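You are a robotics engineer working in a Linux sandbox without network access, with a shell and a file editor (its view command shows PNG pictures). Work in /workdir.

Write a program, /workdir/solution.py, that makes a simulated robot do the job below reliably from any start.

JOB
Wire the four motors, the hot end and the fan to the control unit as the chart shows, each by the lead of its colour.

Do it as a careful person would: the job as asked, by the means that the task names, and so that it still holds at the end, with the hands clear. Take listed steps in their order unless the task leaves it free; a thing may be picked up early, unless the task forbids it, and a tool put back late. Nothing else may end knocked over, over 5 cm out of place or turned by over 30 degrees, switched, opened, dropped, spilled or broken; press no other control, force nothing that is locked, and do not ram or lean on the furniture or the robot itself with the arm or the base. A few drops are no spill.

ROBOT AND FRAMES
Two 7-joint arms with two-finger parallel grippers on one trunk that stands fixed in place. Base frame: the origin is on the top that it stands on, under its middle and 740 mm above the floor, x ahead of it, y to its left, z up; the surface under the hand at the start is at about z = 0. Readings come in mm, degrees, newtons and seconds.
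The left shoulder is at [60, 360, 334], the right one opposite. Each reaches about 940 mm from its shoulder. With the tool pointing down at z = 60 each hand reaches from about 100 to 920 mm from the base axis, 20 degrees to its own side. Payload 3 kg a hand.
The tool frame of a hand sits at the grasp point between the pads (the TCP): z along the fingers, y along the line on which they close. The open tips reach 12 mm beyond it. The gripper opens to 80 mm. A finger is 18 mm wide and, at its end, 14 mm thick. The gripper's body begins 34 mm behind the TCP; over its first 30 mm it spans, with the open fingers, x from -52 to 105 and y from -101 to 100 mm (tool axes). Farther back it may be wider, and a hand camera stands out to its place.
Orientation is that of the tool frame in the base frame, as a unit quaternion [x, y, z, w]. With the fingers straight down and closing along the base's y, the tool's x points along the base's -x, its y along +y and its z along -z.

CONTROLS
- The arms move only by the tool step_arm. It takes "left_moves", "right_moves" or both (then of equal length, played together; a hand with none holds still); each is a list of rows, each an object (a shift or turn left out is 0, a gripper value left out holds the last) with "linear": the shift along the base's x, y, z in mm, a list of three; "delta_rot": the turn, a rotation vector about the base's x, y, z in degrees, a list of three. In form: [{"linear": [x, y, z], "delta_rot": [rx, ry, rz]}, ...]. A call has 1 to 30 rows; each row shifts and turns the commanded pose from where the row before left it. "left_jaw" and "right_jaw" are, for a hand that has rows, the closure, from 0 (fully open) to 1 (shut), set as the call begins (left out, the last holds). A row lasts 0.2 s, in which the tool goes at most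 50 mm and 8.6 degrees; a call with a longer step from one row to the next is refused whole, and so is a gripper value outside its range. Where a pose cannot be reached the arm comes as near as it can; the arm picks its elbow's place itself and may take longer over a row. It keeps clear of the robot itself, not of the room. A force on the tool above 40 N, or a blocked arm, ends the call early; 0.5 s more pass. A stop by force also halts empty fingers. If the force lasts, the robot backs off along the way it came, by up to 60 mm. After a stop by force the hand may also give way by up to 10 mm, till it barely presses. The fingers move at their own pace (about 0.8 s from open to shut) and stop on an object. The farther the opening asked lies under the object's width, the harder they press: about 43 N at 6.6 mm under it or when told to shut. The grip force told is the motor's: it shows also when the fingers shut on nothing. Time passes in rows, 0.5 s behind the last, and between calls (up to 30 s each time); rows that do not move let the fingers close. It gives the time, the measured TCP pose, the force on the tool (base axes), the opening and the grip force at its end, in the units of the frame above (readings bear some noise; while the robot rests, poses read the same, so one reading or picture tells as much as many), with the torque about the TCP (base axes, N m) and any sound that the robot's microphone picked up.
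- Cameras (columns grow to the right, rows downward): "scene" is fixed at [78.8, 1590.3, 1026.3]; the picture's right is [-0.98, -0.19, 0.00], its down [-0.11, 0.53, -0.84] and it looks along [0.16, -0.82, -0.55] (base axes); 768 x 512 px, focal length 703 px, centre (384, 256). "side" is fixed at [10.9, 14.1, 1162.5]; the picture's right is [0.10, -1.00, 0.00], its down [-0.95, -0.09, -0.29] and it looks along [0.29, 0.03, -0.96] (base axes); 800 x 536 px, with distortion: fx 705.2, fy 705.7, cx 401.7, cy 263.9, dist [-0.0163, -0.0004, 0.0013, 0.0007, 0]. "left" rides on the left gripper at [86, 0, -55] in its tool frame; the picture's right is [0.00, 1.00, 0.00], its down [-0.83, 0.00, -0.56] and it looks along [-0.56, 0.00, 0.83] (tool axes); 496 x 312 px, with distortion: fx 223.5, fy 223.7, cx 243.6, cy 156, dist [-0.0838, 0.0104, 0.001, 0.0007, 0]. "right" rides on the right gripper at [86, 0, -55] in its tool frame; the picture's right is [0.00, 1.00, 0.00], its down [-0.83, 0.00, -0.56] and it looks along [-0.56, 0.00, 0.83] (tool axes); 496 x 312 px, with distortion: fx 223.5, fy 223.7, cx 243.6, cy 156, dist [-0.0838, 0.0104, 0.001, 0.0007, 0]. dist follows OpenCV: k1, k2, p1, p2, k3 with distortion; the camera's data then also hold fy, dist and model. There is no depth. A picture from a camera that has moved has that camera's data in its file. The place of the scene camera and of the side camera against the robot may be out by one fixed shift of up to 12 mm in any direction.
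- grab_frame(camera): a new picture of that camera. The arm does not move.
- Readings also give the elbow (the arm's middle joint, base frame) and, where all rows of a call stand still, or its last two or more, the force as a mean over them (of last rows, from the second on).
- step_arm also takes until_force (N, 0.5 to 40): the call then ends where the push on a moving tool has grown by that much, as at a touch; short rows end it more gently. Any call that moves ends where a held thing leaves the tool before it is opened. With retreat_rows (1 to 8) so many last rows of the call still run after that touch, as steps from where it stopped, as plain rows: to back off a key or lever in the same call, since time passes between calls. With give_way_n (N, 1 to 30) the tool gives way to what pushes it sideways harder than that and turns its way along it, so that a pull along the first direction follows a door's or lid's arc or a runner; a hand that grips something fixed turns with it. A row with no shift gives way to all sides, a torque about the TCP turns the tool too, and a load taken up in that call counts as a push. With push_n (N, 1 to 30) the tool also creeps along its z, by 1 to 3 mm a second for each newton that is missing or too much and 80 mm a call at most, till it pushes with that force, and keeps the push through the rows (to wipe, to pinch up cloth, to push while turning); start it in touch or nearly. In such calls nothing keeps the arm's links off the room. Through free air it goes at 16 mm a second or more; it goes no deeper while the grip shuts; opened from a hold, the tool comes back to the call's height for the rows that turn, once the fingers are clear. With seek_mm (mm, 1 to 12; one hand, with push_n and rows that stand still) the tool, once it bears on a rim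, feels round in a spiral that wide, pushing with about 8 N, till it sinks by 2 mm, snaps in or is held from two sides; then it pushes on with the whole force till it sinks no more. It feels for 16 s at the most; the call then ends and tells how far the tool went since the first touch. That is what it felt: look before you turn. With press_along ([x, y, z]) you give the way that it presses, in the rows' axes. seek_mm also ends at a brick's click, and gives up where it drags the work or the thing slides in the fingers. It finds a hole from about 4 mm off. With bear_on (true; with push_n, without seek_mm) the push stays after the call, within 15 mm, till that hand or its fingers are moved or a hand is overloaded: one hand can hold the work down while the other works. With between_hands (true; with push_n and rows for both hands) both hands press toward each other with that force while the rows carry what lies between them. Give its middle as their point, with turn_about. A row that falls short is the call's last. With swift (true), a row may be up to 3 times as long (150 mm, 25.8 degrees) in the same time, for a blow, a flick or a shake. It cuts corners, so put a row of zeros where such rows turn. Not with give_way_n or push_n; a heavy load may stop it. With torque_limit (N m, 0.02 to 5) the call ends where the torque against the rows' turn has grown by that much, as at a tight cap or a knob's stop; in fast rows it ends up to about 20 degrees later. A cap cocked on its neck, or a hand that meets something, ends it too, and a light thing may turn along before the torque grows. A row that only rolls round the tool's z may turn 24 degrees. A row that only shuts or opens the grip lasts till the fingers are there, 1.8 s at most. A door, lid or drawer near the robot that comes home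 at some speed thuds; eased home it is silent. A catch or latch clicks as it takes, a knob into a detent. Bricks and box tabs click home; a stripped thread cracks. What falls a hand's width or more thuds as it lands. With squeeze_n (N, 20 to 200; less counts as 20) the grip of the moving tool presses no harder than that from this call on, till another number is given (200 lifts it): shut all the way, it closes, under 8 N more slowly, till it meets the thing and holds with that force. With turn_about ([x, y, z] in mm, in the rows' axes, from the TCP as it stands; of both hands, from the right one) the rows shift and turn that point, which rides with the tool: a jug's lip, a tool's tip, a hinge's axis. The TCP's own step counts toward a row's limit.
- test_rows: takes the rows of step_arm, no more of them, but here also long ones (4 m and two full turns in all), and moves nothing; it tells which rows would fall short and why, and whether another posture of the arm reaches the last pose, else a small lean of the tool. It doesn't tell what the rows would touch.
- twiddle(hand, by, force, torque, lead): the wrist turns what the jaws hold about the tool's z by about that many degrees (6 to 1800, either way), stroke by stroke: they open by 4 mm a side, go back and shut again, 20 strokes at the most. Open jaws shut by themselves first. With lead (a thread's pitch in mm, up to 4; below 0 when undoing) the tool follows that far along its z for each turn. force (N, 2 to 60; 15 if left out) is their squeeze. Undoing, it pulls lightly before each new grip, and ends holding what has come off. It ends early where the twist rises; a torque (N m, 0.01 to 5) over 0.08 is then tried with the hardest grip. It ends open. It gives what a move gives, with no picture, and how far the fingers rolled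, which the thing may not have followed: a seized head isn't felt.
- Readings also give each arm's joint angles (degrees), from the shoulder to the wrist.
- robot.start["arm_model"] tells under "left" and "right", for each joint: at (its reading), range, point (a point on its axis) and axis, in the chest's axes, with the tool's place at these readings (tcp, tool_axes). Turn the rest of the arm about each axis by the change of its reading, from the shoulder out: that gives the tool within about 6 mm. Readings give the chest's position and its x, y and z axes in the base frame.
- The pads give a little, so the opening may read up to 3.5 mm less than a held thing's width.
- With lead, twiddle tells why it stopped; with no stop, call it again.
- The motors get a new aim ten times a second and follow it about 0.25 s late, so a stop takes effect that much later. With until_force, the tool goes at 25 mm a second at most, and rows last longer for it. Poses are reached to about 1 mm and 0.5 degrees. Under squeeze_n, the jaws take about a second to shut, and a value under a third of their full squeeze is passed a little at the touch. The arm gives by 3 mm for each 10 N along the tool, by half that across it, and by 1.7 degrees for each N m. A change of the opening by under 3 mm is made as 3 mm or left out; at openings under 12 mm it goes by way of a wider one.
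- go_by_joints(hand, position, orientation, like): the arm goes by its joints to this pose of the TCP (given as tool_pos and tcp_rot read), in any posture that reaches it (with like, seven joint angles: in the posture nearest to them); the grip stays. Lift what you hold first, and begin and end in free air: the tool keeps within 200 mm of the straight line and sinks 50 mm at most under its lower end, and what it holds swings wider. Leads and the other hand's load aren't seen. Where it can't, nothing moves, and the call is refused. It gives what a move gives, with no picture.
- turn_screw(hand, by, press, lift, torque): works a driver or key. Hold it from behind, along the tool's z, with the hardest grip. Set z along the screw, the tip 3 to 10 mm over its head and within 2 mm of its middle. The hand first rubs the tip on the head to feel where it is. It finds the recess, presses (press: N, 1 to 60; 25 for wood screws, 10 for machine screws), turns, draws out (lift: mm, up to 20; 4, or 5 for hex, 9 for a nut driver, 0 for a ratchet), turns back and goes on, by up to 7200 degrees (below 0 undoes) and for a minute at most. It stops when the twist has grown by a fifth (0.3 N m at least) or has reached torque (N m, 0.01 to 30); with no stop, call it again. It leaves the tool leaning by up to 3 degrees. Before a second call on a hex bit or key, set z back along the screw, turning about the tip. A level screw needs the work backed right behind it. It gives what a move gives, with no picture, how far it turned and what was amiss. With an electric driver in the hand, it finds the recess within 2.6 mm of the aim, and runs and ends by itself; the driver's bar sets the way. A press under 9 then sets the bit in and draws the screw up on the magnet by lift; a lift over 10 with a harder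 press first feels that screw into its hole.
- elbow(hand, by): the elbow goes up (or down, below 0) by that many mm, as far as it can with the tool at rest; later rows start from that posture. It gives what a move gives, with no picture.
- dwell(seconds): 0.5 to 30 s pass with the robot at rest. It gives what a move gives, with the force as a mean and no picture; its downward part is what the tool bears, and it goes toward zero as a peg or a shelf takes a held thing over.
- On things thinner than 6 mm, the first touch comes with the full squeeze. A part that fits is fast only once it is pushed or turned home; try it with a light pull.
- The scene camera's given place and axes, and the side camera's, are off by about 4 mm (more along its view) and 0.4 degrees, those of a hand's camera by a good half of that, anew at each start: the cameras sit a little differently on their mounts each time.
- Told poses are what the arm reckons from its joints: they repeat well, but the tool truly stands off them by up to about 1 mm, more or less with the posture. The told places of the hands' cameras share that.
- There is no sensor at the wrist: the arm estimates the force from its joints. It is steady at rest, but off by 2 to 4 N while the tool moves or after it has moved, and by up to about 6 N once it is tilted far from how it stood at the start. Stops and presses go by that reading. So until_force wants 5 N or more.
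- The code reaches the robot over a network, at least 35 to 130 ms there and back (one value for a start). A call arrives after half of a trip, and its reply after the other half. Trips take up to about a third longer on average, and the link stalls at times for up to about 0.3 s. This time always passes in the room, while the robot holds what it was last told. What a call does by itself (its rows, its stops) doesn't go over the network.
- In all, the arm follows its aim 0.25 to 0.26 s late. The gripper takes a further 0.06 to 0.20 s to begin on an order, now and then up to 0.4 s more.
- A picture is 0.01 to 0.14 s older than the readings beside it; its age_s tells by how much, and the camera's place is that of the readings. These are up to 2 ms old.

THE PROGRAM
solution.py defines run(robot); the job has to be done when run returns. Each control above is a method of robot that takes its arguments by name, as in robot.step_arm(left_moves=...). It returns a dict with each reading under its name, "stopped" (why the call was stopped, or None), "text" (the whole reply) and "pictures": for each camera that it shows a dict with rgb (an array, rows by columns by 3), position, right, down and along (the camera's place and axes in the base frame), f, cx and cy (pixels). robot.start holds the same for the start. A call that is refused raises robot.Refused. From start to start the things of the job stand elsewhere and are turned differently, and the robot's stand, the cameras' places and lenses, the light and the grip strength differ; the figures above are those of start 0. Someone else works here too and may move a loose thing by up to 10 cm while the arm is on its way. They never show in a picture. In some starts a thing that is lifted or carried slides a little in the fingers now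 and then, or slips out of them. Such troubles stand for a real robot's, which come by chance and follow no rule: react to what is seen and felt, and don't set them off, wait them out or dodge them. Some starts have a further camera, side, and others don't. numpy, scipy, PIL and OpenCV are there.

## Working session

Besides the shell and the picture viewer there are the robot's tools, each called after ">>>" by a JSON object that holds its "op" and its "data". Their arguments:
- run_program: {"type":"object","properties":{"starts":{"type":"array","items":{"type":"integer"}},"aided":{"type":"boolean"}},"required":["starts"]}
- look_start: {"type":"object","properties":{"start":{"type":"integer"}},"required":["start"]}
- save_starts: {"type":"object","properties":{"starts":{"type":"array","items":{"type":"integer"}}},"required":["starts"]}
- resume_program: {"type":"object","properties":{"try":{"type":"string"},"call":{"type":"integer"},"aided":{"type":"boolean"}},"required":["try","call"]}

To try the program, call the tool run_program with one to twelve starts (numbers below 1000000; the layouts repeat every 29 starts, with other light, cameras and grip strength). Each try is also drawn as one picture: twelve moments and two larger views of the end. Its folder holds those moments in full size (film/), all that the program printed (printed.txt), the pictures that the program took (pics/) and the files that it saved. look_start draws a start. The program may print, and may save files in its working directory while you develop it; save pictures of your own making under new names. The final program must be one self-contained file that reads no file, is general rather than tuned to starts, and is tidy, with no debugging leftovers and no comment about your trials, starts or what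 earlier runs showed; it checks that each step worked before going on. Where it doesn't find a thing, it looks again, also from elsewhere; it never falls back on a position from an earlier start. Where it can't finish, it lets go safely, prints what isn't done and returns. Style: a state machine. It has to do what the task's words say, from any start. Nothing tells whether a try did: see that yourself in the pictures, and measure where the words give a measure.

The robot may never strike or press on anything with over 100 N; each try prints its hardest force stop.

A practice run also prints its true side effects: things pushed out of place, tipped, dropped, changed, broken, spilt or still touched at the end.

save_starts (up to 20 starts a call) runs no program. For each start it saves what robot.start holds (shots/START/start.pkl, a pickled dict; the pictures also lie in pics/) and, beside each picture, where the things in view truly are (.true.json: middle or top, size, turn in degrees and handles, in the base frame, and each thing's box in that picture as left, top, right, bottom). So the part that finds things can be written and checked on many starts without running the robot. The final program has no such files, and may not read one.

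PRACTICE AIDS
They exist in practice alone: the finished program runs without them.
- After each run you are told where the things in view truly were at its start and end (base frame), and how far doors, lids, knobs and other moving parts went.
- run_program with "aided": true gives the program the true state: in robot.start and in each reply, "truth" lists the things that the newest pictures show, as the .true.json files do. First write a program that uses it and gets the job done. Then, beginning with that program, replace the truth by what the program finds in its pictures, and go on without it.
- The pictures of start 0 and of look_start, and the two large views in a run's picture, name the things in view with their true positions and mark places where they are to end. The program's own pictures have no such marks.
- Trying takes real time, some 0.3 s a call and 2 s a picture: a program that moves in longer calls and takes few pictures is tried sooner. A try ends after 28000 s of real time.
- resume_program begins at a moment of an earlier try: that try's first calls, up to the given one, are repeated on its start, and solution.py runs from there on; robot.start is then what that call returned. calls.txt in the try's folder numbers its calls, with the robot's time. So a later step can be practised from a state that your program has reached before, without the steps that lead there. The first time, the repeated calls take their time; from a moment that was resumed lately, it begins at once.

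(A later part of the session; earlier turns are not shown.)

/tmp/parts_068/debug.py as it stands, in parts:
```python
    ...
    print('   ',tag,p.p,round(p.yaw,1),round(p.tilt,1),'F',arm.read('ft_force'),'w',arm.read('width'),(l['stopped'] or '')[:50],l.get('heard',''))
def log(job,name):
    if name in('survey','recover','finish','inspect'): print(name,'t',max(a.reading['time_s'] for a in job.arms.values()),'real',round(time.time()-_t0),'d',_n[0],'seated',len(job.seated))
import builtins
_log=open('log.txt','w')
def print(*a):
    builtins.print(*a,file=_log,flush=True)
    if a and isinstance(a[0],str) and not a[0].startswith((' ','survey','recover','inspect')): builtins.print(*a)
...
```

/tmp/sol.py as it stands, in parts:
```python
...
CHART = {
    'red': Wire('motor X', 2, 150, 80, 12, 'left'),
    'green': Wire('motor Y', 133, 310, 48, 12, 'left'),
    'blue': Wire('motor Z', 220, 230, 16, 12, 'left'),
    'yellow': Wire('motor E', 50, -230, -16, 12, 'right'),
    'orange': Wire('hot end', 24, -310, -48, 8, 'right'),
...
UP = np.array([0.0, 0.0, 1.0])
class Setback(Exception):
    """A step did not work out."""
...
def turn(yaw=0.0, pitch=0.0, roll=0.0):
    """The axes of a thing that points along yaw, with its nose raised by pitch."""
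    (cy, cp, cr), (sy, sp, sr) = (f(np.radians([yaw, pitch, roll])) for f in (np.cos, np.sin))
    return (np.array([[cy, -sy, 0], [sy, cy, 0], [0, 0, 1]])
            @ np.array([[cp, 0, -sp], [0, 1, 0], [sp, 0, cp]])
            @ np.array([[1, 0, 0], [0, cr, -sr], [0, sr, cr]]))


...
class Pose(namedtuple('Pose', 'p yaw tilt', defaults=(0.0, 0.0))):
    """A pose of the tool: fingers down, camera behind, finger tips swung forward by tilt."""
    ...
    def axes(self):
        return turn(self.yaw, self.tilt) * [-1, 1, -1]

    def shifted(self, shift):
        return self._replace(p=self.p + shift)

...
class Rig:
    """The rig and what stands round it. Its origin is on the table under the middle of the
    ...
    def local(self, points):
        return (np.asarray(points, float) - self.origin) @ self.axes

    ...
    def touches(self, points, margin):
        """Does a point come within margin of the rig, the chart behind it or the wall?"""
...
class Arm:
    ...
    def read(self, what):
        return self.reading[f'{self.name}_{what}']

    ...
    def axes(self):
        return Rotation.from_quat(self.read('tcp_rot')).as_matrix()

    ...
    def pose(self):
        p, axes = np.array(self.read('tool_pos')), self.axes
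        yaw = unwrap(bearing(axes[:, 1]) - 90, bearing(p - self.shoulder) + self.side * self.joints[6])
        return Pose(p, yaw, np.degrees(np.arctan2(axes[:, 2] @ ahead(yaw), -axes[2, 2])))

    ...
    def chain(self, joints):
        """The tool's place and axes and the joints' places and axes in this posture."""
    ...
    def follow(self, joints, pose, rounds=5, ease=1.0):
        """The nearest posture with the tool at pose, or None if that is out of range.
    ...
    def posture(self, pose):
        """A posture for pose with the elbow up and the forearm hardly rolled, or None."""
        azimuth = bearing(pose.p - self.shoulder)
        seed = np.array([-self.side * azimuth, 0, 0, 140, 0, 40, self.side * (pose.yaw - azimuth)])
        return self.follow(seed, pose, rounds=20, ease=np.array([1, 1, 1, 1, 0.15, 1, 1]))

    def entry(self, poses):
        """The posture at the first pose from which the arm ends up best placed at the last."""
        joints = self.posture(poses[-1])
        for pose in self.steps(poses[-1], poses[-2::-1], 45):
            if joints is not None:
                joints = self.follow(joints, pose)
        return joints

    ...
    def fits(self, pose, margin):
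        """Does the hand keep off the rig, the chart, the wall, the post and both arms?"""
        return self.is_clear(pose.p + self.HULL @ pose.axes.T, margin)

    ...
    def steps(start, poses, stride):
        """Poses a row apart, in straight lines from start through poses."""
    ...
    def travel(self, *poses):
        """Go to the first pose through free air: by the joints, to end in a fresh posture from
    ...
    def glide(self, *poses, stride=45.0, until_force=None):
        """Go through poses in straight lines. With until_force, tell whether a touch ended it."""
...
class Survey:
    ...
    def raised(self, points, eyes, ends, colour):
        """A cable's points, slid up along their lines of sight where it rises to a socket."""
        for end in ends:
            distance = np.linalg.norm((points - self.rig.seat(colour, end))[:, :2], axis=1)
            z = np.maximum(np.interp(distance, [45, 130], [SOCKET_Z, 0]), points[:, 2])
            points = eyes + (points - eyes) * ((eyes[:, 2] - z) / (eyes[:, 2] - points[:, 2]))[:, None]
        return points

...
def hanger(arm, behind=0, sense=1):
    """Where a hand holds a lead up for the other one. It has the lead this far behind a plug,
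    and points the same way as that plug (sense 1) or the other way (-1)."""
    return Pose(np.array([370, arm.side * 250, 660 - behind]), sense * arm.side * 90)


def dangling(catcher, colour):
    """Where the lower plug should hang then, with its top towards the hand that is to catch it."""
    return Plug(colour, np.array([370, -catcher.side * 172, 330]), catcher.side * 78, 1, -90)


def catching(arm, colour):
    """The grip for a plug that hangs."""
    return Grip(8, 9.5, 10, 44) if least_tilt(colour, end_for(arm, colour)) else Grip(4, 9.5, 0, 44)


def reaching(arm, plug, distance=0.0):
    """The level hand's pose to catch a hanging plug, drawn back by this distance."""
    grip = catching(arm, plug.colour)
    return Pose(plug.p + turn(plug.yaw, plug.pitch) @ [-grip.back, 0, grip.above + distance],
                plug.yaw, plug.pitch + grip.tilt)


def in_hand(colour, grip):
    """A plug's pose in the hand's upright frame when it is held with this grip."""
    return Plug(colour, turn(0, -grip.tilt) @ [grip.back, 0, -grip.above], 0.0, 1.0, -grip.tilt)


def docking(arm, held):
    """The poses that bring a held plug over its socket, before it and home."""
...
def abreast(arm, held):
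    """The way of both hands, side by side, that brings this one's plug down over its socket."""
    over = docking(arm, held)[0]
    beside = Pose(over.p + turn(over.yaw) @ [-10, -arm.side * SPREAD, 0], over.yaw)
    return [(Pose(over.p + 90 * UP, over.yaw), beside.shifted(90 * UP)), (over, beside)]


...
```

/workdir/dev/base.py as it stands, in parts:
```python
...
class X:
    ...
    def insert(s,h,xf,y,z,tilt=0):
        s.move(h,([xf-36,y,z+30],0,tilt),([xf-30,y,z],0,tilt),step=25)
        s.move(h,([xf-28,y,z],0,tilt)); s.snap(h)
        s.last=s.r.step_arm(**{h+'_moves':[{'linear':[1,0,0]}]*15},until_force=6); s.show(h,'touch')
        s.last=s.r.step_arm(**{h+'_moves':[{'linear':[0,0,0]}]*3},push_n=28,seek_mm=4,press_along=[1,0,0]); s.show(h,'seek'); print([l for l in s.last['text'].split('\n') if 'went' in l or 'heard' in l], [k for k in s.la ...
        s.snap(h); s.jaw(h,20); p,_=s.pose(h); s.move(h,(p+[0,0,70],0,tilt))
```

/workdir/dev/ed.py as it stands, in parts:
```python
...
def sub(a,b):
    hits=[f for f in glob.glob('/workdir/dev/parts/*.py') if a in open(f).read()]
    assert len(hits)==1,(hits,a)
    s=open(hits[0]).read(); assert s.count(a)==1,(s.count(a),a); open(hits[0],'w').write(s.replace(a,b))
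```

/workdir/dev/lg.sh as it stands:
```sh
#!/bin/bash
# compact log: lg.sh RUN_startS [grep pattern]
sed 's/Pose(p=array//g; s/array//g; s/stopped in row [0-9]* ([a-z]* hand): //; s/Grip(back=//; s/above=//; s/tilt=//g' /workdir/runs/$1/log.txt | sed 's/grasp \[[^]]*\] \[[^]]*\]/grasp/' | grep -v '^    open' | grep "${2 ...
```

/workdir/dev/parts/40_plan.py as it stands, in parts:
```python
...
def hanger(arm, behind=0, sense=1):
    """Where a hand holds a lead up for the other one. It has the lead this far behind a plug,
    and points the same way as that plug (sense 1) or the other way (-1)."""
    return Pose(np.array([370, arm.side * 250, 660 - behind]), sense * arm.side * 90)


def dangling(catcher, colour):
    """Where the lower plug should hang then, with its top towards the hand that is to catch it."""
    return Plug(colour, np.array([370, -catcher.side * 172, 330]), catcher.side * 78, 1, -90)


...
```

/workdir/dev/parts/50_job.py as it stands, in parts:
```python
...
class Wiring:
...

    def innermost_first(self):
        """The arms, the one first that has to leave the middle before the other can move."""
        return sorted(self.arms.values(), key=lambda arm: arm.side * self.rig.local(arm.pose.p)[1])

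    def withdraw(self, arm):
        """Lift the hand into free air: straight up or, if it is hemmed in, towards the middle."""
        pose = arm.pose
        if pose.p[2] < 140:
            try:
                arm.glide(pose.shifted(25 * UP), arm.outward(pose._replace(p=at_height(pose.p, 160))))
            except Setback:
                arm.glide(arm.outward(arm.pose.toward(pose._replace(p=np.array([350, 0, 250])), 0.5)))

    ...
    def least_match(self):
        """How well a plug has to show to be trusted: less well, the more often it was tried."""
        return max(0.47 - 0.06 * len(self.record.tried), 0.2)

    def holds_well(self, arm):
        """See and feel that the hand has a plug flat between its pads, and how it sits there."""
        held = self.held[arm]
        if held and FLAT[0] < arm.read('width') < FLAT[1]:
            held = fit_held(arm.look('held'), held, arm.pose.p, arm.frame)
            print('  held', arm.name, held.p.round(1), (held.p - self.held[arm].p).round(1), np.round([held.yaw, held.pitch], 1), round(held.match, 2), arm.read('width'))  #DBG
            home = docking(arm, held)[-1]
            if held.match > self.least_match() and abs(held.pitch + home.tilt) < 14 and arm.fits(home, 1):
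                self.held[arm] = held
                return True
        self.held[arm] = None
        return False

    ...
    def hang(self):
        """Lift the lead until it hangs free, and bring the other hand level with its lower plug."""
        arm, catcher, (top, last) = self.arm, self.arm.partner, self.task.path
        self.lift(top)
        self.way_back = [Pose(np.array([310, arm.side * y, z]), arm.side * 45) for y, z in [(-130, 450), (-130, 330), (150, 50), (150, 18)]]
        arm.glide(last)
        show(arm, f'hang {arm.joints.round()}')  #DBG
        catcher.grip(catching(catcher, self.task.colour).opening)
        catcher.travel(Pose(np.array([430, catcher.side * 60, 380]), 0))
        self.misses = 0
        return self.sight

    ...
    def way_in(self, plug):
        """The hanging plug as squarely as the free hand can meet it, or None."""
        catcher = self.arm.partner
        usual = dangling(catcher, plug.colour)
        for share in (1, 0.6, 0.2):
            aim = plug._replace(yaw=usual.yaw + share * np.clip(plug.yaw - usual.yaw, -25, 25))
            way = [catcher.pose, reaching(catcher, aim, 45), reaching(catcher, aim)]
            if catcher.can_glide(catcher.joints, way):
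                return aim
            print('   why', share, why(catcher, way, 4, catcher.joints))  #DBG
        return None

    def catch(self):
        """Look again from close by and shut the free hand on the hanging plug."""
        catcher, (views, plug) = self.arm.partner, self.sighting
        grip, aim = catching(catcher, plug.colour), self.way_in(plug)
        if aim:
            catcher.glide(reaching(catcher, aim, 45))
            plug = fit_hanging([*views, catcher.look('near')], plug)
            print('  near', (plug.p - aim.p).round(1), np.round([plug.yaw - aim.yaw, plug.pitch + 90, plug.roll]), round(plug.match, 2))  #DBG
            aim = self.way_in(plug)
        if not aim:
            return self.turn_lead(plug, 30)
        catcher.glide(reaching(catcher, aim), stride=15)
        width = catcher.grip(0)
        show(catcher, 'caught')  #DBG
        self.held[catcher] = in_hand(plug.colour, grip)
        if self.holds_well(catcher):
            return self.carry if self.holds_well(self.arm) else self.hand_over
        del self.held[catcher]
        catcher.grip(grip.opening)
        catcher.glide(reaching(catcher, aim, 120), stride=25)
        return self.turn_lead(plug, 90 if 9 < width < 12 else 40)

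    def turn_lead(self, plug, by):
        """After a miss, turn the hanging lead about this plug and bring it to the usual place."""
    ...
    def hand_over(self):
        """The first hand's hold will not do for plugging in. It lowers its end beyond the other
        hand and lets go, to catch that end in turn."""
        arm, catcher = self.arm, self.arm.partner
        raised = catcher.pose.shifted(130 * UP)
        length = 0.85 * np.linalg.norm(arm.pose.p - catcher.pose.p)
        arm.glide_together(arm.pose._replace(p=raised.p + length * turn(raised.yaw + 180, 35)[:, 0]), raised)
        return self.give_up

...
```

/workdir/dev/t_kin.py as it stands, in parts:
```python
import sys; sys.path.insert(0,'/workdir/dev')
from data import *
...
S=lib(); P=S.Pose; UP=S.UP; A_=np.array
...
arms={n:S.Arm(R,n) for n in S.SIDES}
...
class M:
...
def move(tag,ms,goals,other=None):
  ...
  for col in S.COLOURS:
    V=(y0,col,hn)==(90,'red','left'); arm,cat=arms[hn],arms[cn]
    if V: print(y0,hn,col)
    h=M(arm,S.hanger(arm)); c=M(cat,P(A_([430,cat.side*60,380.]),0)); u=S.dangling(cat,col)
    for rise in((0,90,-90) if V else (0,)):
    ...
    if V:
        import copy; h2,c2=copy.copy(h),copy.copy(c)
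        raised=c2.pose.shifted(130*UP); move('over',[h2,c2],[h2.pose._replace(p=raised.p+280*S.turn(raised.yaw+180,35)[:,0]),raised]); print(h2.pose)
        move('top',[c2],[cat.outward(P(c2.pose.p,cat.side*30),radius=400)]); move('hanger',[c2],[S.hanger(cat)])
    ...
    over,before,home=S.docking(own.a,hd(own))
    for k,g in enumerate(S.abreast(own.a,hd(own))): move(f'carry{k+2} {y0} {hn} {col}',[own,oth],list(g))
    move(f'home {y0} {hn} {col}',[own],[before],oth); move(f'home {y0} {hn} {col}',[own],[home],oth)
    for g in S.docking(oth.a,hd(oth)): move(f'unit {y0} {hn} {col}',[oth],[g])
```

```bash
cd /workdir && dev/lg.sh 070_start511 . 190 | grep -v options | head -130
```

```text
  unit [(0.85, ([464.,  36.,   0.])), (0.86, ([463.,  40.,   0.]))]
  unit [(0.85, ([464.,  36.,   0.])), (0.86, ([463.,  40.,   0.])), (0.86, ([528., 240.,   0.])), (0.83, ([464.,  39.,   0.]))]
  rig left 0.54 [464.9  40.2   0. ] 0.22 [-2.3  2.5  1.4]
  rig right 0.63 [464.6  39.3   0. ] -0.02 [ 1.3 -1.9 -2.1]
survey t 34.0 real 33 d 8 seated 0
  plan right orange pinch 126 (([ 431., -457.]), -90) 0, 10.5, 0, opening=26) 660 -90
    pinched [3.  0.5 0. ] [ 433.7 -456.6   16.9] -89.7 0.0 F [-0.9, -0.6, 1.1] w 14.8  
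    hang [ 10. -30.   6.  98.   3. 112. 106.] [ 369.7 -250.3  660.1] -89.8 0.1 F [-0.2, -0.3, -0.2] w 14.8  
  sight [  2.2 -10.5 -24. ] [  7. -15.   3.] 0.72 [ 29.  -4.  -2. 146. 102.  81.  37.]
  near [-0.4 -0.4 -2.2] [ 1. -5.  1.] 0.71
    caught [ 372.2 -173.6  306.8] 86.4 -94.3 F [0.8, 4.3, -1.6] w 15.5  
  held left [ 5.5 -0.3 -6.4] [ 1.5 -0.3  3.1] [1.2 1.6] 0.73 15.5
    hang [ 31. -30.  -7.  98.  -4. 112. 114.] [370.1 249.2 660. ] 89.8 0.2 F [0.7, 0.3, -1.1] w 15.5  
  sight [-1.4 52.5 -6.4] [-7. -7. -1.] 0.71 [ 31.  -8.  -2. 145.  96.  71.  44.]
  near [ 0.2 -1.8  0.1] [-6. -6.  0.] 0.7
    caught [369.1 212.5 331.2] -91.7 -85.8 F [1.6, -4.1, 0.6] w 15.1  
  held right [  6.5   0.4 -10.7] [0.3 0.4 0.1] [ -0.6 -10. ] 0.68 15.1
  held left [ 5.4 -0.2 -6.1] [-0.2  0.1  0.3] [1.1 2.4] 0.68 15.5
    hang [ 31. -30.  -7.  98.  -3. 112. 114.] [ 371.5 -250.   660.5] -89.8 -0.3 F [-0.8, -0.1, 1.2] w 15.1  
  sight [ -2.5 -49.5  15.2] [-59. -16.  24.] 0.4 [ 29.  -4.  -2. 146. 102.  81.  37.]
  sight [ -1.7 -50.7  11.7] [-62.   1.  31.] 0.38 [ 28. -15.  -1. 144. 100.  78.  49.]
  sight [ 67.2 110.  -89.9] [-16.  -5. -17.] 0.18 [ 30.  10.  -4. 145. 104.  84.  25.]
    turned 60 [ 436.8 -210.3  660.8] -30.0 0.4 F [-0.7, -0.2, 0.6] w 15.1  
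  sight [ 51.6 -26.1   2.9] [-40.  29. -27.] 0.51 [ 29.  -4.  -2. 146. 102.  81.  37.]
  near [-1.8  0.7 -0.5] [-24.  26. -21.] 0.46
    caught [ 424.2 -191.6  340.4] 52.8 -64.3 F [0.0, 1.5, -2.0] w 10.1  
    turned 90 [ 383.8 -154.9  658.2] 60.3 -0.2 F [0.5, 0.7, 1.1] w 15.1  
  sight [ 5.4 -9.  -0. ] [ -8.  28. -10.] 0.64 [ 24.  -4.   2. 146. 101.  81.  38.]
  near [0.9 5.6 1.7] [ -3.  31. -10.] 0.58
    caught [ 378.6 -170.3  340.1] 66.9 -58.7 F [0.4, 1.1, -0.9] w 15.1  
  held left [ 6.2 -0.2 -6.6] [ 2.2 -0.2  2.9] [ 2.3 17.2] 0.6 15.1
    turned 40 [ 377.7 -193.1  656.1] -79.9 -0.0 F [0.1, 0.4, 0.4] w 15.1  
  sight [-1.8  6.9  5.4] [19. 25. 35.] 0.34 [ 23.  -4.   4. 146. 102.  81.  37.]
  sight [-2.5 -5.1 -0.3] [ 7. -8. -6.] 0.4 [ 29. -15.  -1. 144. 100.  78.  49.]
  sight [ 5.  -6.  -0.6] [ 16. -49.  -1.] 0.54 [ 27.   9.  -0. 144. 103.  84.  26.]
  near [0.4 0.8 0.2] [  7. -49.   4.] 0.59
    caught [ 373.9 -168.   325.4] 100.7 -138.8 F [0.5, 7.8, -1.7] w 15.1  
  held left [ 4.6 -0.3 -8.5] [ 0.6 -0.3  1. ] [ 0.1 -0.8] 0.74 15.1
  held right [  6.    0.2 -11.2] [-0.5 -0.2 -0.6] [-0.4 -8.1] 0.62 15.1
    hang [ 15. -30.   3.  98.   2. 112. 108.] [370.5 249.1 659.9] 89.8 0.1 F [0.8, 0.1, -3.5] w 15.1  
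  sight [-11.3  72.5  10.6] [ -4.   9. -21.] 0.4 [ 31.  -8.  -2. 145.  96.  71.  44.]
  sight [-6.6 75.5  2. ] [ 24.  20. -13.] 0.4 [ 30. -18.  -1. 142.  92.  70.  57.]
  sight [ 58.5  93.9 -96.9] [9. 4. 6.] 0.24 [ 29.   4.  -0. 145.  99.  73.  31.]
    turned 60 [436.6 210.6 659.5] 30.3 -0.1 F [0.8, 0.9, -0.6] w 15.1  
  sight [61.8 33.4  7.5] [37. 34. 30.] 0.55 [ 28.  -9.   1. 145.  96.  71.  44.]
  near [-0.9  2.3 -1.1] [19. 30. 26.] 0.48
    caught [433.5 205.  348.5] -52.9 -49.4 F [-0.5, -2.7, 1.9] w 0.0  
    turned 40 [375.9 170.8 652.9] -9.9 0.1 F [1.9, 0.2, -2.1] w 15.1  
  sight [4.1 7.6 3.1] [10. 15. 46.] 0.59 [ 28.  -8.   1. 145.  96.  72.  44.]
  near [-0.6 -1.  -0.2] [12. 24. 39.] 0.55
    caught [376.8 174.2 344.3] -56.1 -56.5 F [0.7, -2.1, 1.4] w 17.3  
    turned 40 [366.5 164.1 650. ] -49.9 0.0 F [0.6, -0.6, -2.3] w 15.1  
  sight [-3.6  3.4 -1.1] [14. 34.  8.] 0.59 [ 25.  -8.   4. 145.  96.  71.  44.]
  near [ 1.8 -3.8  1.7] [ 4. 41.  7.] 0.61
    caught [369.4 170.5 342.2] -60.0 -38.7 F [1.6, -2.7, -0.2] w 0.0  
    turned 40 [376.5 175.5 649.9] 89.7 0.1 F [1.4, -1.2, -2.0] w 15.1  
  sight [-6.1 -5.4  2.5] [  3.   0. -13.] 0.39 [ 23.  -9.   6. 145.  96.  72.  44.]
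  sight [ 5.1 -7.7  1.3] [-38.   9.  32.] 0.45 [ 27. -18.   2. 142.  92.  70.  57.]
  near [-0.3  1.  -1.9] [-20.  10.  36.] 0.39
    caught [373.3 156.6 338.9] -103.0 -70.0 F [1.7, -3.3, 0.0] w 15.1  
  held right [ 9.8 -0.8 -5.8] [ 3.6 -0.8  4.9] [ -3.1 -10. ] 0.32 15.1
    turned 40 [377.5 178.6 651.2] 49.8 -0.1 F [1.9, -0.4, -2.8] w 15.1  
  sight [-2.2  1.5 -0.1] [ -1.  17. -20.] 0.35 [ 26.  -9.   3. 145.  96.  71.  44.]
  sight [-12.    7.7   0.1] [-2. -6.  1.] 0.43 [ 26. -18.   3. 142.  92.  71.  57.]
  near [-0.8  2.  -3.7] [-1.  2. -2.] 0.4
    caught [358.5 172.9 334.7] -81.4 -78.0 F [1.2, -2.9, 1.0] w 0.0  
    turned 40 [383.5 156.6 654. ] 10.2 0.1 F [1.0, -1.3, -2.0] w 15.1  
  sight [ 10.5 -10.7   5.4] [13. 22. 53.] 0.58 [ 25.  -9.   4. 145.  96.  71.  44.]
  near [ 0.2 -1.1  0.3] [ 4. 26. 51.] 0.52
    caught [382.5 155.8 346.3] -61.2 -54.7 F [1.2, -3.4, 1.7] w 2.2  
    turned 40 [369.4 167.2 648.7] -30.1 0.0 F [1.8, -1.4, -3.6] w 15.1  
  sight [-2.5  4.6 -4.4] [ 7. -0. 29.] 0.59 [ 23.  -9.   6. 145.  96.  72.  44.]
  near [ 0.2 -1.  -1. ] [ 5. 13. 27.] 0.57
    caught [370.5 168.2 335.1] -65.8 -66.6 F [1.3, -3.3, 0.9] w 15.1  
  held right [ 8.3  0.1 -8.7] [2.1 0.1 2.1] [ 0.1 10.9] 0.52 15.1
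Setback: the hanging orange plug could not be caught
recover t 369.8 real 641 d 75 seated 0
survey t 373.0 real 649 d 75 seated 0
  plan right yellow pick 141 (([283., -64.]), 90) 2, 11.5, 0, opening=26) 660 -90
  plug [284.  -65.9   5.1] [94.  0. -1.] 0.58
    grasp [284.1 -67.8  16.7] 93.8 0.0 F [0.7, -0.6, 1.9] w 15.1  
    hang [ -3. -31.  13.  98.   7. 113. 101.] [ 369.6 -250.7  661.5] -89.8 0.3 F [0.7, -0.3, 0.8] w 15.1  
  sight [-2.1 -0.3 -4.8] [ 2. -3.  4.] 0.71 [ 29.  -4.  -2. 146. 102.  81.  37.]
  near [1.1 1.8 0.5] [ 8. -2.  1.] 0.72
    caught [ 368.6 -160.8  328.5] 88.4 -92.2 F [0.6, 3.3, -1.2] w 15.1  
  held left [  3.4  -0.5 -10.6] [-0.6 -0.5 -1.1] [ 0.5 -0.3] 0.72 15.1
  held right [  2.2  -0.3 -11.5] [ 0.3 -0.3  0. ] [-0.2 -0.4] 0.66 15.1
    hang [ 28. -30.  -5.  99.  -3. 112. 113.] [368.5 251.  659.1] 89.8 0.2 F [-0.1, -1.2, -3.7] w 15.1  
  sight [ -6.1  59.9 -15.1] [-10. -12.  -4.] 0.7 [ 29.  -4.  -2. 146. 102.  81.  37.]
  near [ 1.  -2.6  0.4] [ -5. -12.  -3.] 0.68
    caught [363.9 219.9 317. ] -92.9 -101.9 F [2.8, -4.3, 0.8] w 15.1  
  held right [ 4.5 -0.3 -8.7] [ 0.5 -0.3  0.8] [-2.   0.1] 0.73 15.1
  held left [  3.4  -0.3 -10.7] [ 0.   0.1 -0.1] [1.8 0. ] 0.7 15.1
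    hang [ 32. -30.  -7.  98.  -4. 112. 114.] [ 369.7 -250.3  659.6] -90.0 0.2 F [-0.1, 0.2, -0.9] w 15.1  
  sight [ -2.4 -53.5  11.1] [-59. -16.  24.] 0.38 [ 28.  -4.  -1. 146. 102.  81.  37.]
  sight [ -1.  -67.9   4.5] [22.  6.  5.] 0.35 [ 28. -15.  -0. 144. 100.  78.  50.]
  sight [-133.7 -103.9 -211.4] [ 2. -5. -6.] 0.07 [ 29.   9.  -3. 145. 103.  84.  26.]
    turned 60 [ 436.8 -210.6  660. ] -29.8 -0.1 F [-0.9, -0.2, 0.1] w 15.1  
  sight [ 51.7 -27.7   2.4] [-40.  29. -26.] 0.5 [ 29.  -4.  -2. 146. 102.  81.  37.]
  near [-1.9  2.2  0.1] [-26.  21. -20.] 0.47
    caught [ 424.2 -191.7  339.8] 53.0 -68.8 F [0.3, 2.5, -2.2] w 10.1  
    turned 90 [ 383.3 -154.4  657.4] 60.3 -0.1 F [-0.3, -0.7, -0.8] w 15.1  
  sight [ 6.8 -3.8  0.5] [ -6.  32. -13.] 0.63 [ 26.  -4.   1. 146. 102.  81.  38.]
  near [-0.1  1.6  0.5] [ -5.  33. -11.] 0.63
    caught [ 378.1 -168.6  339.7] 67.8 -57.1 F [0.9, 2.6, -1.3] w 15.1  
  held left [ 5.8 -0.6 -7.2] [ 1.8 -0.6  2.3] [ 1.  15.6] 0.61 15.1
    turned 40 [ 377.4 -191.1  655.5] -80.0 0.3 F [0.2, 0.1, 0.0] w 15.1  
  sight [-3.1  8.5  7.9] [ 6.  4. 45.] 0.33 [ 24.  -4.   3. 146. 102.  81.  38.]
  sight [-2.  -2.  -0.5] [ 8. -4. -5.] 0.4 [ 27. -15.   1. 144. 100.  78.  50.]
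  sight [ 4.3 -3.  -3.7] [ -1. -32.  -4.] 0.51 [ 25.  10.   1. 144. 102.  84.  25.]
  near [ 1.1 -1.3  2. ] [ 25. -50.   7.] 0.55
    caught [ 373.5 -167.1  323.3] 102.2 -140.1 F [0.9, 8.7, 0.2] w 15.1  
  held left [ 4.  -0.4 -9.2] [ 0.  -0.4  0.3] [-0.1 -0. ] 0.74 15.1
  held right [ 4.1 -0.2 -9.3] [-0.3  0.1 -0.6] [-0.2 -2.1] 0.66 15.1
    hang [ 14. -30.   3.  99.   2. 111. 107.] [370.1 251.5 659.5] 90.2 -0.1 F [1.0, 0.0, -2.4] w 15.1  
  sight [-10.7  69.   13.2] [ 61.  -7. -10.] 0.41 [ 28.  -4.  -2. 146. 102.  80.  37.]
  sight [ 1.3 56.5 27.8] [-12. -25.  21.] 0.41 [ 28. -15.  -1. 144. 100.  78.  49.]
  sight [  58.2   90.3 -113. ] [ -5.   5. -14.] 0.28 [ 29.   9.  -3. 144. 103.  84.  26.]
    turned 60 [437.6 211.2 660. ] 30.3 0.2 F [-0.6, 0.0, -2.0] w 15.1  
  sight [ 59.   95.1 -32.3] [ 8.  4. 26.] 0.27 [ 28.  -4.  -2. 146. 102.  81.  37.]
  sight [60.5 37.3  8.5] [41. 35. 29.] 0.48 [ 28. -15.  -1. 144. 100.  78.  49.]
  near [1.9 6.3 1.9] [48. 57. 27.] 0.52
    caught [433.1 213.9 351.1] -53.3 -33.5 F [-0.9, -1.8, 0.1] w 0.0  
Setback: the left arm did not arrive: out of reach
recover t 615.8 real 1144 d 122 seated 0
survey t 619.1 real 1153 d 122 seated 0
  plan left yellow pick 90 (([313., 148.]), 20) 2, 11.5, 0, opening=26) 660 90
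Setback: the yellow plug is no longer where it lay
recover t 631.3 real 1165 d 125 seated 0
survey t 634.0 real 1167 d 125 seated 0
```

```bash
cd /workdir && grep -n "blocked" runs/070_start572/calls.txt runs/070_start511/calls.txt | cut -c1-260; dev/lg.sh 070_start572 . 200 | grep -v options | sed -n '90,135p'; head -3 runs/070_start572/calls.txt | cut -c1-300
```

```text
    caught [323.2 214.9 380.2] -103.0 -83.7 F [-1.5, 0.6, 2.2] w 2.5  
    turned 40 [421.8 163.4 615.1] 50.1 -0.1 F [-0.1, 0.6, -0.1] w 15.2  
  sight [ 0.3 10.3  1.6] [-44. -12.  31.] 0.41 [ 33.  -4.  -6. 146. 101.  81.  37.]
  near [-0.9  3.6 -1.4] [-26. -14.  32.] 0.38
    caught [367.  176.3 331.6] -103.0 -104.4 F [-1.7, -0.8, 1.3] w 15.2  
  held right [ 5.4 -0.3 -7.2] [ 1.4 -0.3  2.3] [-0.5 21.7] 0.2 15.2
    turned 40 [396.3 121.8 614.8] 10.1 0.1 F [-1.9, 2.1, -1.0] w 15.2  
  sight [-12.6   0.6  -0. ] [-9. -4.  8.] 0.42 [ 30.  -4.  -3. 146. 101.  80.  37.]
  near [-1.  -5.4  1.3] [21. -2. 10.] 0.37
    caught [360.7 158.6 335.2] -65.2 -91.8 F [-2.0, 0.0, 1.8] w 2.8  
    turned 40 [371.4 111.6 613.9] -29.7 -0.1 F [-1.8, 0.5, -0.9] w 15.2  
  sight [ 2.2 -0.7 -3.7] [-19.  11. -23.] 0.35 [ 32.  -4.  -5. 146. 101.  81.  37.]
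  sight [-6.6  0.3  1.8] [ -0. -11.   3.] 0.39 [ 31. -15.  -3. 144. 100.  77.  49.]
  sight [ 3.9 -4.5 -3.9] [-17.   3. -17.] 0.4 [ 32.  10.  -6. 144. 103.  85.  26.]
    turned 60 [317.5 140.1 613.5] -89.8 0.0 F [-1.0, 1.3, -2.1] w 15.2  
  sight [3.6 2.8 3.4] [  3. -22.  17.] 0.36 [ 32.  -4.  -5. 146. 102.  81.  37.]
  sight [ 3.7 -0.3  1.7] [ 7. -7. 35.] 0.47 [ 31. -14.  -4. 144.  99.  78.  49.]
  near [-0.7 -0.2  0.5] [  3. -11.  34.] 0.42
    caught [377.3 162.5 334.8] -68.5 -100.8 F [-0.9, -0.2, 2.5] w 16.1  
  held right [  2.1   0.9 -12.2] [-1.9  0.9 -2.7] [-0.1 -0.4] 0.34 16.1
    turned 40 [431.7 159.6 612.3] 49.6 -0.0 F [-1.4, -0.7, -0.2] w 15.2  
  sight [ 2.5 -2.8 -2.2] [44.  2.  7.] 0.34 [ 32.  -4.  -5. 146. 102.  80.  37.]
  sight [-0.4  8.1 -0.5] [ -7. -17. -30.] 0.33 [ 32. -15.  -4. 144. 100.  77.  49.]
  sight [-40.4  90.4  -3.9] [ -8.  14. -13.] 0.35 [ 33.   9.  -7. 144. 103.  84.  26.]
    turned 60 [390.5 111.3 611.9] -10.2 0.1 F [-2.0, 1.5, 0.3] w 15.2  
  sight [ 3.1 -0.7 -6.1] [ -6.   9. -19.] 0.36 [ 32.  -4.  -6. 146. 102.  81.  37.]
  sight [-5.7 -1.3 -4.1] [-4. -3.  0.] 0.4 [ 32. -15.  -4. 144. 100.  77.  49.]
  sight [ 7.6 -4.2 -5.5] [-23.   1. -13.] 0.41 [ 33.   9.  -7. 145. 103.  84.  26.]
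    turned 60 [327.2 123.8 611.6] -70.0 -0.2 F [-2.6, -0.5, -0.4] w 15.2  
  sight [-11.7   2.1   2.6] [-13. -19. -24.] 0.34 [ 32.  -4.  -6. 146. 102.  81.  37.]
  sight [ 2.5 -3.5  3. ] [20. -1. 48.] 0.47 [ 32. -15.  -4. 144. 100.  77.  49.]
  near [-0.5  1.  -0.5] [ 0. -5. 46.] 0.44
    caught [377.8 160.1 336. ] -58.2 -94.3 F [-1.1, -0.5, 1.3] w 15.5  
  held right [  2.3   0.5 -11.7] [-1.7  0.5 -2.2] [-1.7 18.1] 0.4 15.5
Setback: the hanging blue plug could not be caught
  travel fallback right ([441.1,  59.2, 326.4]), yaw=-58.094653851033655, -94.63785476532225) ([ 464.6, -420.2,  380. ]), yaw=-0.08360555461994429, 0)
Setback: the right arm did not arrive: out of reach
recover t 563.6 real 1018 d 119 seated 2
survey t 565.5 real 1022 d 119 seated 2
  travel fallback right ([441.1,  59.2, 326.4]), yaw=-58.094653851033655, -94.63785476532225) ([ 428.9, -250.2,  330. ]), yaw=-0.08360555461994429, -34)
Setback: the right arm did not arrive: out of reach
recover t 565.5 real 1022 d 119 seated 2
survey t 567.2 real 1023 d 119 seated 2
  travel fallback right ([441.1,  59.2, 326.4]), yaw=-58.094653851033655, -94.63785476532225) ([ 428.9, -250.2,  330. ]), yaw=-0.08360555461994429, -34)
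Setback: the right arm did not arrive: out of reach
recover t 567.2 real 1023 d 119 seated 2
1 0.8 s step_arm
2 1.9 s step_arm
3 2.7 s step_arm
```

View /workdir/runs/070_start572/film.png

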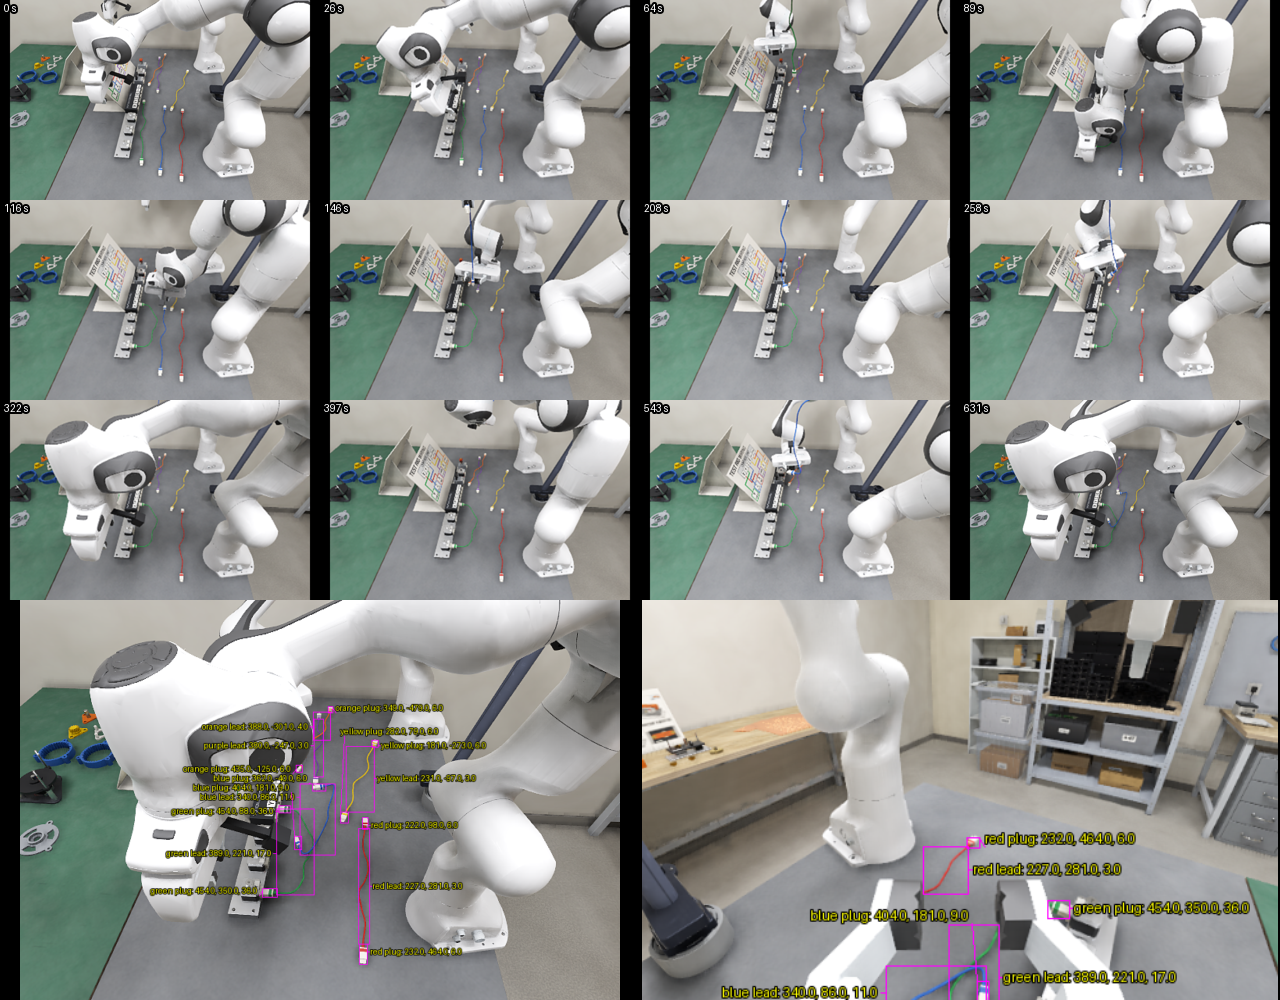

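```bash
cd /workdir && cat > /tmp/e.py <<'EOF'
import sys; sys.path.insert(0,'/workdir/dev')
from ed import sub
sub('''            if held.match > self.least_match() and abs(held.pitch + home.tilt) < 14 and arm.fits(home, 1):
''','''            if (held.match > self.least_match() and abs(held.pitch + home.tilt) < 14
                    and not arm.rig.touches(home.p + arm.HULL @ home.axes.T, 1)):
''')
sub('''        raised = catcher.pose.shifted(130 * UP)
        length = 0.85''','''        raised = Pose(np.array([390, catcher.side * 20, 500]), catcher.side * 75, -60)
        length = 0.85''')
sub('''    def innermost_first(self):''','''    def midway(self, arm):
        """Where a hand turns from upright to level and back."""
        return Pose(np.array([430, arm.side * 60, 400]))

    def innermost_first(self):''')
sub('''        pose = arm.pose
        if pose.p[2] < 140:
            try:''','''        pose = arm.pose
        if pose.tilt < -45:
            arm.glide(self.midway(arm))
        elif pose.p[2] < 140:
            try:''')
sub("catcher.travel(Pose(np.array([430, catcher.side * 60, 380]), 0))","catcher.travel(self.midway(catcher))")
sub('''        grip, aim = catching(catcher, plug.colour), self.way_in(plug)
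''','''        grip, aim, start = catching(catcher, plug.colour), self.way_in(plug), catcher.pose
''')
sub('''        if not aim:
            return self.turn_lead(plug, 30)''','''        if not aim:
            catcher.glide(start)
            return self.turn_lead(plug, 30)''')
sub("catcher.glide(reaching(catcher, aim, 120), stride=25)","catcher.glide(reaching(catcher, aim, 45), start, stride=25)")
sub('''            aim = plug._replace(yaw=usual.yaw + share * np.clip(plug.yaw - usual.yaw, -25, 25))
''','''            aim = plug._replace(yaw=usual.yaw + share * np.clip(plug.yaw - usual.yaw, -25, 25),
                                pitch=np.clip(plug.pitch, -125, -68))
''')
sub("return Pose(np.array([370, arm.side * 250, 660 - behind]), sense * arm.side * 90)","return Pose(np.array([370, arm.side * 250, 700 - behind]), sense * arm.side * 90)")
sub("np.array([370, -catcher.side * 172, 330])","np.array([370, -catcher.side * 180, 370])")
EOF
python /tmp/e.py && python - <<'EOF'
p='/workdir/dev/parts/debug.py'
s=open(p).read()
s=s.replace("def log(job,name):\n","def log(job,name):\n    if max(a.reading['time_s'] for a in job.arms.values())>1100 and job.setbacks<job.MOST_SETBACKS and name=='survey': job.setbacks=job.MOST_SETBACKS; raise Setback('debug time limit')\n")
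open(p,'w').write(s)
s=open('/workdir/dev/t_kin.py').read()
s=s.replace("raised=c2.pose.shifted(130*UP);","raised=P(A_([390,cat.side*20,500.]),cat.side*75,-60);").replace("430,cat.side*60,380.","430,cat.side*60,400.")
s=s.replace("    if V:\n        import copy","    if V:\n        import copy; h3,c3=M(arm,S.hanger(arm,125)),copy.copy(c); raised=P(A_([390,cat.side*20,500.]),cat.side*75,-60); move('short',[h3,c3],[h3.pose._replace(p=raised.p+180*S.turn(raised.yaw+180,35)[:,0]),raised])\n        import copy")
s=s.replace("V=(y0,col,hn)==(90,'red','left')","V=(y0,col,hn)==(90,'red','right')")
s=s.replace("    for k,g in enumerate(S.abreast(own.a,hd(own))): move(f'carry{k+2} {y0} {hn} {col}',[own,oth],list(g))\n","    for k,g in enumerate(S.abreast(own.a,hd(own))):\n        move(f'carry{k+2} {y0} {hn} {col}',[own,oth],list(g))\n        if k==0: own.j=own.a.entry([g[0],over,before,home])\n")
open('/workdir/dev/t_kin.py','w').write(s)
EOF
dev/build.sh && python dev/t_kin.py | cut -c1-200
```

```text
1594 solution.py
  carry3 -160 left purple gap 48 apart 250 limit 5  [70, 2, -64, 169, -12, -2, 18] [43, 22, 6, 128, -5, 31, 53]
  home -160 left purple gap 48 apart 256 limit 5  [19, 16, -12, 166, -6, -13, 15]
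  carry3 -160 right purple gap 48 apart 250 limit 5  [70, 2, -64, 169, -12, -2, 18] [40, 22, 9, 128, -7, 31, 55]
  home -160 right purple gap 48 apart 256 limit 5  [19, 16, -12, 166, -6, -13, 15]
  carry3 -60 left orange gap 48 apart 250 limit 5  [-8, 1, 9, 169, 10, -2, -9] [45, 28, 9, 117, -7, 35, 59]
  home -60 left orange gap 48 apart 256 limit 5  [-9, 16, 10, 166, 11, -14, -11]
  carry3 -60 right orange gap 48 apart 250 limit 5  [-8, 1, 9, 169, 10, -2, -9] [43, 28, 10, 117, -8, 35, 59]
  home -60 right orange gap 48 apart 256 limit 5  [-9, 16, 10, 166, 11, -14, -11]
  carry3 40 left orange gap 48 apart 250 limit 6 hit right 7 [78, 3, -64, 168, -6, -1, 21] [43, 18, 4, 134, -3, 28, 49]
  carry3 40 right orange gap 48 apart 250 limit 6 hit right 7 [78, 3, -64, 168, -6, -1, 21] [38, 18, 8, 134, -6, 28, 51]
  carry3 90 left orange gap 48 apart 250 limit 9 hit right 6 [77, 5, -55, 165, -9, 1, 31] [42, 14, 1, 141, -1, 25, 44]
90 right red
  view 0 70 gap 143 apart 434 limit 42  [31, 3, -8, 132, 98, 82, 45]
  view 0 -10 gap 302 apart 409 limit 29  [33, -9, -5, 145, 101, 78, 43]
  view 90 70 gap 243 apart 395 limit 30  [31, -5, -8, 129, 96, 80, 56]
  view 90 -10 gap 230 apart 342 limit 33  [33, -18, -4, 141, 99, 75, 55]
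  view -90 70 gap 236 apart 485 limit 33  [31, 13, -8, 132, 100, 85, 35]
  view -90 -10 gap 382 apart 484 limit 29  [33, 4, -6, 145, 103, 82, 31]
  near gap 256 apart 469 limit 30  [40, -1, 1, 135, 112, 69, 41]
  catch gap 233 apart 348 limit 39  [43, 3, 4, 130, 115, 66, 41]
  short gap 37 apart 213 limit 3 IK right 25 [ 21. -34.   5. 113.   3. 101. 116.] [21, -34, 5, 113, 3, 101, 116] [31, -26, -3, 134, 63, 69, 81]
  over gap 135 apart 331 limit 3 IK right 25 [ 21. -32.   5.  99.   3. 113. 116.] [21, -32, 5, 99, 3, 113, 116] [31, -26, -3, 134, 63, 69, 81]
Pose(p=array([ 330.64, -201.55,  660.6 ]), yaw=-90, tilt=0.0)
  top gap 1000000000 apart 0 limit 36  [34, -16, 10, 111, 3, 85, 74]
  hanger gap 1000000000 apart 0 limit 10  [18, -25, 1, 88, 1, 118, 109]
  carry1 gap 99 apart 329 limit 10  [28, -32, -1, 119, 0, 93, 87] [31, -21, 2, 129, 27, 75, 79]
  carry2 90 right red gap 47 apart 280 limit 16  [26, -14, -8, 158, -3, 36, 21] [42, 4, 3, 137, 0, 39, 45]
  carry3 90 right red gap 49 apart 250 limit 15  [18, 3, 0, 159, 0, 19, 18] [42, 16, 2, 138, -1, 26, 45]
  home 90 right red gap 48 apart 256 limit 15  [18, 14, 0, 157, 0, 9, 18]
  home 90 right red gap 48 apart 258 limit 17  [17, 16, 0, 153, 0, 11, 17]
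  unit 90 right red gap 1000000000 apart 0 limit 37  [52, 34, 4, 106, -3, 40, 57]
  unit 90 right red gap 1000000000 apart 0 limit 58  [52, 41, 3, 104, -4, 35, 58]
  unit 90 right red gap 1000000000 apart 0 limit 57  [51, 42, 3, 101, -4, 37, 56]
  carry3 90 right orange gap 48 apart 250 limit 9 hit right 6 [77, 5, -55, 165, -9, 1, 31] [36, 14, 7, 141, -4, 25, 46]
```

```bash
cd /workdir && cat > /tmp/k.py <<'EOF'
exec(open('/workdir/dev/t_kin.py').read().split("for y0 in")[0])
V=False
def fwd(a,j,ps):
    out=[]; wall=1e9; j0=j
    for p in a.steps(ps[0],ps[1:],5):
        n=a.follow(j,p)
        if n is None: return 'IK'
        out.append(abs(n-j).max()); j=n; wall=min(wall,a.rig.local(a.chain(j)[2][3:])[:,1].min()+620)
    return f'{j.round().astype(int).tolist()} step {max(out):.0f} wall {wall:.0f}'
for y0 in(-160,-60,40,90):
 for a in arms.values(): a.rig=S.Rig(464,y0,0)
 for col in ('orange','purple'):
  for hn,cn in(('left','right'),('right','left')):
    arm,cat=arms[hn],arms[cn]
    h=M(arm,S.hanger(arm)); c=M(cat,P(A_([430,cat.side*60,380.]),0)); u=S.dangling(cat,col)
    move('near',[c],[S.reaching(cat,u,45)],h); move('catch',[c],[S.reaching(cat,u)],h)
    move('carry1',[h,c],[P(A_([390,arm.side*195,540.]),arm.side*60),P(A_([390,cat.side*60,420.]),cat.side*55,-25)])
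    own,oth=(h,c) if S.CHART[col].hand==hn else (c,h); a=own.a
    hd=S.in_hand(col,S.catching(own.a,col)); over,before,home=S.docking(own.a,hd); ab=S.abreast(own.a,hd)
    move('c2',[own,oth],list(ab[0])); hi=ab[0][0]
    ps=[hi,over._replace(tilt=0),before._replace(tilt=0),before,home]
    ps2=[hi,over._replace(tilt=0),before,home]
    print(y0,hn,col,'A',fwd(a,own.j,ps),'| A2',fwd(a,own.j,ps2))
  print('      B',fwd(a,a.posture(hi),ps),'| C',fwd(a,a.entry(ps),ps),'| C2',fwd(a,a.entry(ps2),ps2),a.entry(ps2).round())
EOF
python /tmp/k.py | cut -c1-240
```

```text
-160 left orange A [-25, 20, 21, 151, 76, -6, -83] step 46 wall 310 | A2 [-13, 19, 9, 149, 83, -2, -88] step 13 wall 310
-160 right orange A [1, 19, -4, 149, 87, 2, -90] step 32 wall 307 | A2 [11, 20, -15, 149, 89, 5, -90] step 8 wall 307
      B [-32, 18, 15, 160, 7, -9, -24] step 11 wall 310 | C [-34, 19, 24, 158, 36, -9, -48] step 25 wall 310 | C2 [-33, 19, 21, 159, 23, -9, -38] step 5 wall 310 [-14. -15.  -3. 159.  -1.  36. -16.]
-160 left purple A [9, 17, 5, 161, 23, -11, -10] step 11 wall 391 | A2 [11, 17, 0, 162, 13, -11, -1] step 4 wall 391
-160 right purple A [4, 18, 14, 158, 46, -11, -29] step 25 wall 369 | A2 [6, 18, 10, 160, 33, -11, -18] step 8 wall 369
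      B [16, 17, -8, 162, -3, -11, 11] step 10 wall 419 | C [20, 18, -16, 161, -20, -11, 25] step 15 wall 426 | C2 [18, 17, -12, 162, -10, -11, 17] step 3 wall 419 [  8. -17.   0. 161.   0.  36.   8.]
-60 left orange A [-14, 18, 21, 160, 41, -12, -36] step 25 wall 280 | A2 [-14, 18, 21, 160, 41, -12, -36] step 10 wall 280
-60 right orange A [-27, 24, 38, 152, 79, -16, -72] step 51 wall 253 | A2 [0, 21, 12, 146, 105, -7, -94] step 28 wall 253
      B [-3, 17, 2, 163, 1, -11, -2] step 11 wall 310 | C [-4, 17, 4, 163, 4, -11, -5] step 11 wall 310 | C2 [-4, 17, 2, 163, 2, -11, -3] step 3 wall 310 [ -2. -18.   0. 162.   0.  36.  -2.]
-60 left purple A [40, 19, -16, 158, 1, -7, 25] step 9 wall 318 | A2 [40, 19, -18, 157, -11, -7, 34] step 2 wall 318
-60 right purple A [39, 19, -12, 157, 15, -7, 14] step 9 wall 307 | A2 [40, 19, -15, 158, 3, -7, 23] step 2 wall 307
      B [40, 19, -18, 157, -9, -7, 33] step 13 wall 326 | C [39, 19, -22, 156, -30, -6, 50] step 22 wall 341 | C2 [40, 19, -21, 157, -22, -7, 43] step 4 wall 327 [ 22. -13.   1. 157.   0.  36.  22.]
40 left orange A [23, 18, -5, 160, 14, -10, 5] step 10 wall 201 | A2 [25, 18, -10, 161, 1, -10, 15] step 3 wall 201
40 right orange A [20, 18, 2, 159, 31, -10, -10] step 12 wall 183 | A2 [23, 18, -4, 160, 17, -10, 2] step 4 wall 183
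      B [27, 18, -13, 161, -5, -10, 20] step 10 wall 219 | C [31, 19, -23, 159, -33, -10, 43] step 23 wall 234 | C2 [29, 18, -19, 160, -20, -10, 32] step 4 wall 222 [ 12. -16.   2. 160.   1.  36.  13.]
40 left purple A [52, 22, -18, 149, -14, 0, 49] step 14 wall 254 | A2 [49, 22, -17, 148, -21, 1, 54] step 3 wall 254
40 right purple A [54, 22, -19, 149, -5, 0, 42] step 12 wall 252 | A2 [52, 22, -19, 149, -12, 0, 47] step 2 wall 252
      B [52, 22, -18, 149, -13, 0, 48] step 14 wall 254 | C [50, 22, -18, 149, -18, 0, 52] step 15 wall 255 | C2 [51, 22, -18, 149, -17, 0, 51] step 3 wall 253 [ 37.  -5.  -2. 148.  -0.  37.  35.]
90 left orange A [38, 19, -14, 158, 3, -7, 21] step 9 wall 165 | A2 [38, 19, -18, 158, -9, -7, 31] step 2 wall 165
90 right orange A [37, 19, -10, 158, 17, -7, 10] step 10 wall 153 | A2 [37, 19, -14, 158, 5, -7, 20] step 2 wall 153
      B [38, 19, -17, 158, -9, -7, 31] step 13 wall 175 | C [38, 19, -22, 156, -33, -7, 50] step 24 wall 193 | C2 [38, 19, -21, 157, -24, -7, 43] step 4 wall 177 [ 19. -13.   2. 157.   1.  36.  21.]
90 left purple A [53, 24, -15, 143, -17, 5, 57] step 13 wall 224 | A2 [51, 24, -14, 143, -22, 5, 60] step 3 wall 224
90 right purple A [56, 25, -17, 143, -11, 4, 52] step 12 wall 224 | A2 [54, 24, -16, 143, -16, 4, 55] step 2 wall 224
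      B [55, 24, -17, 143, -13, 4, 53] step 12 wall 224 | C [54, 24, -16, 143, -15, 4, 55] step 12 wall 224 | C2 [54, 24, -16, 143, -15, 4, 55] step 2 wall 224 [ 42.  -0.  -2. 143.  -0.  38.  40.]
```

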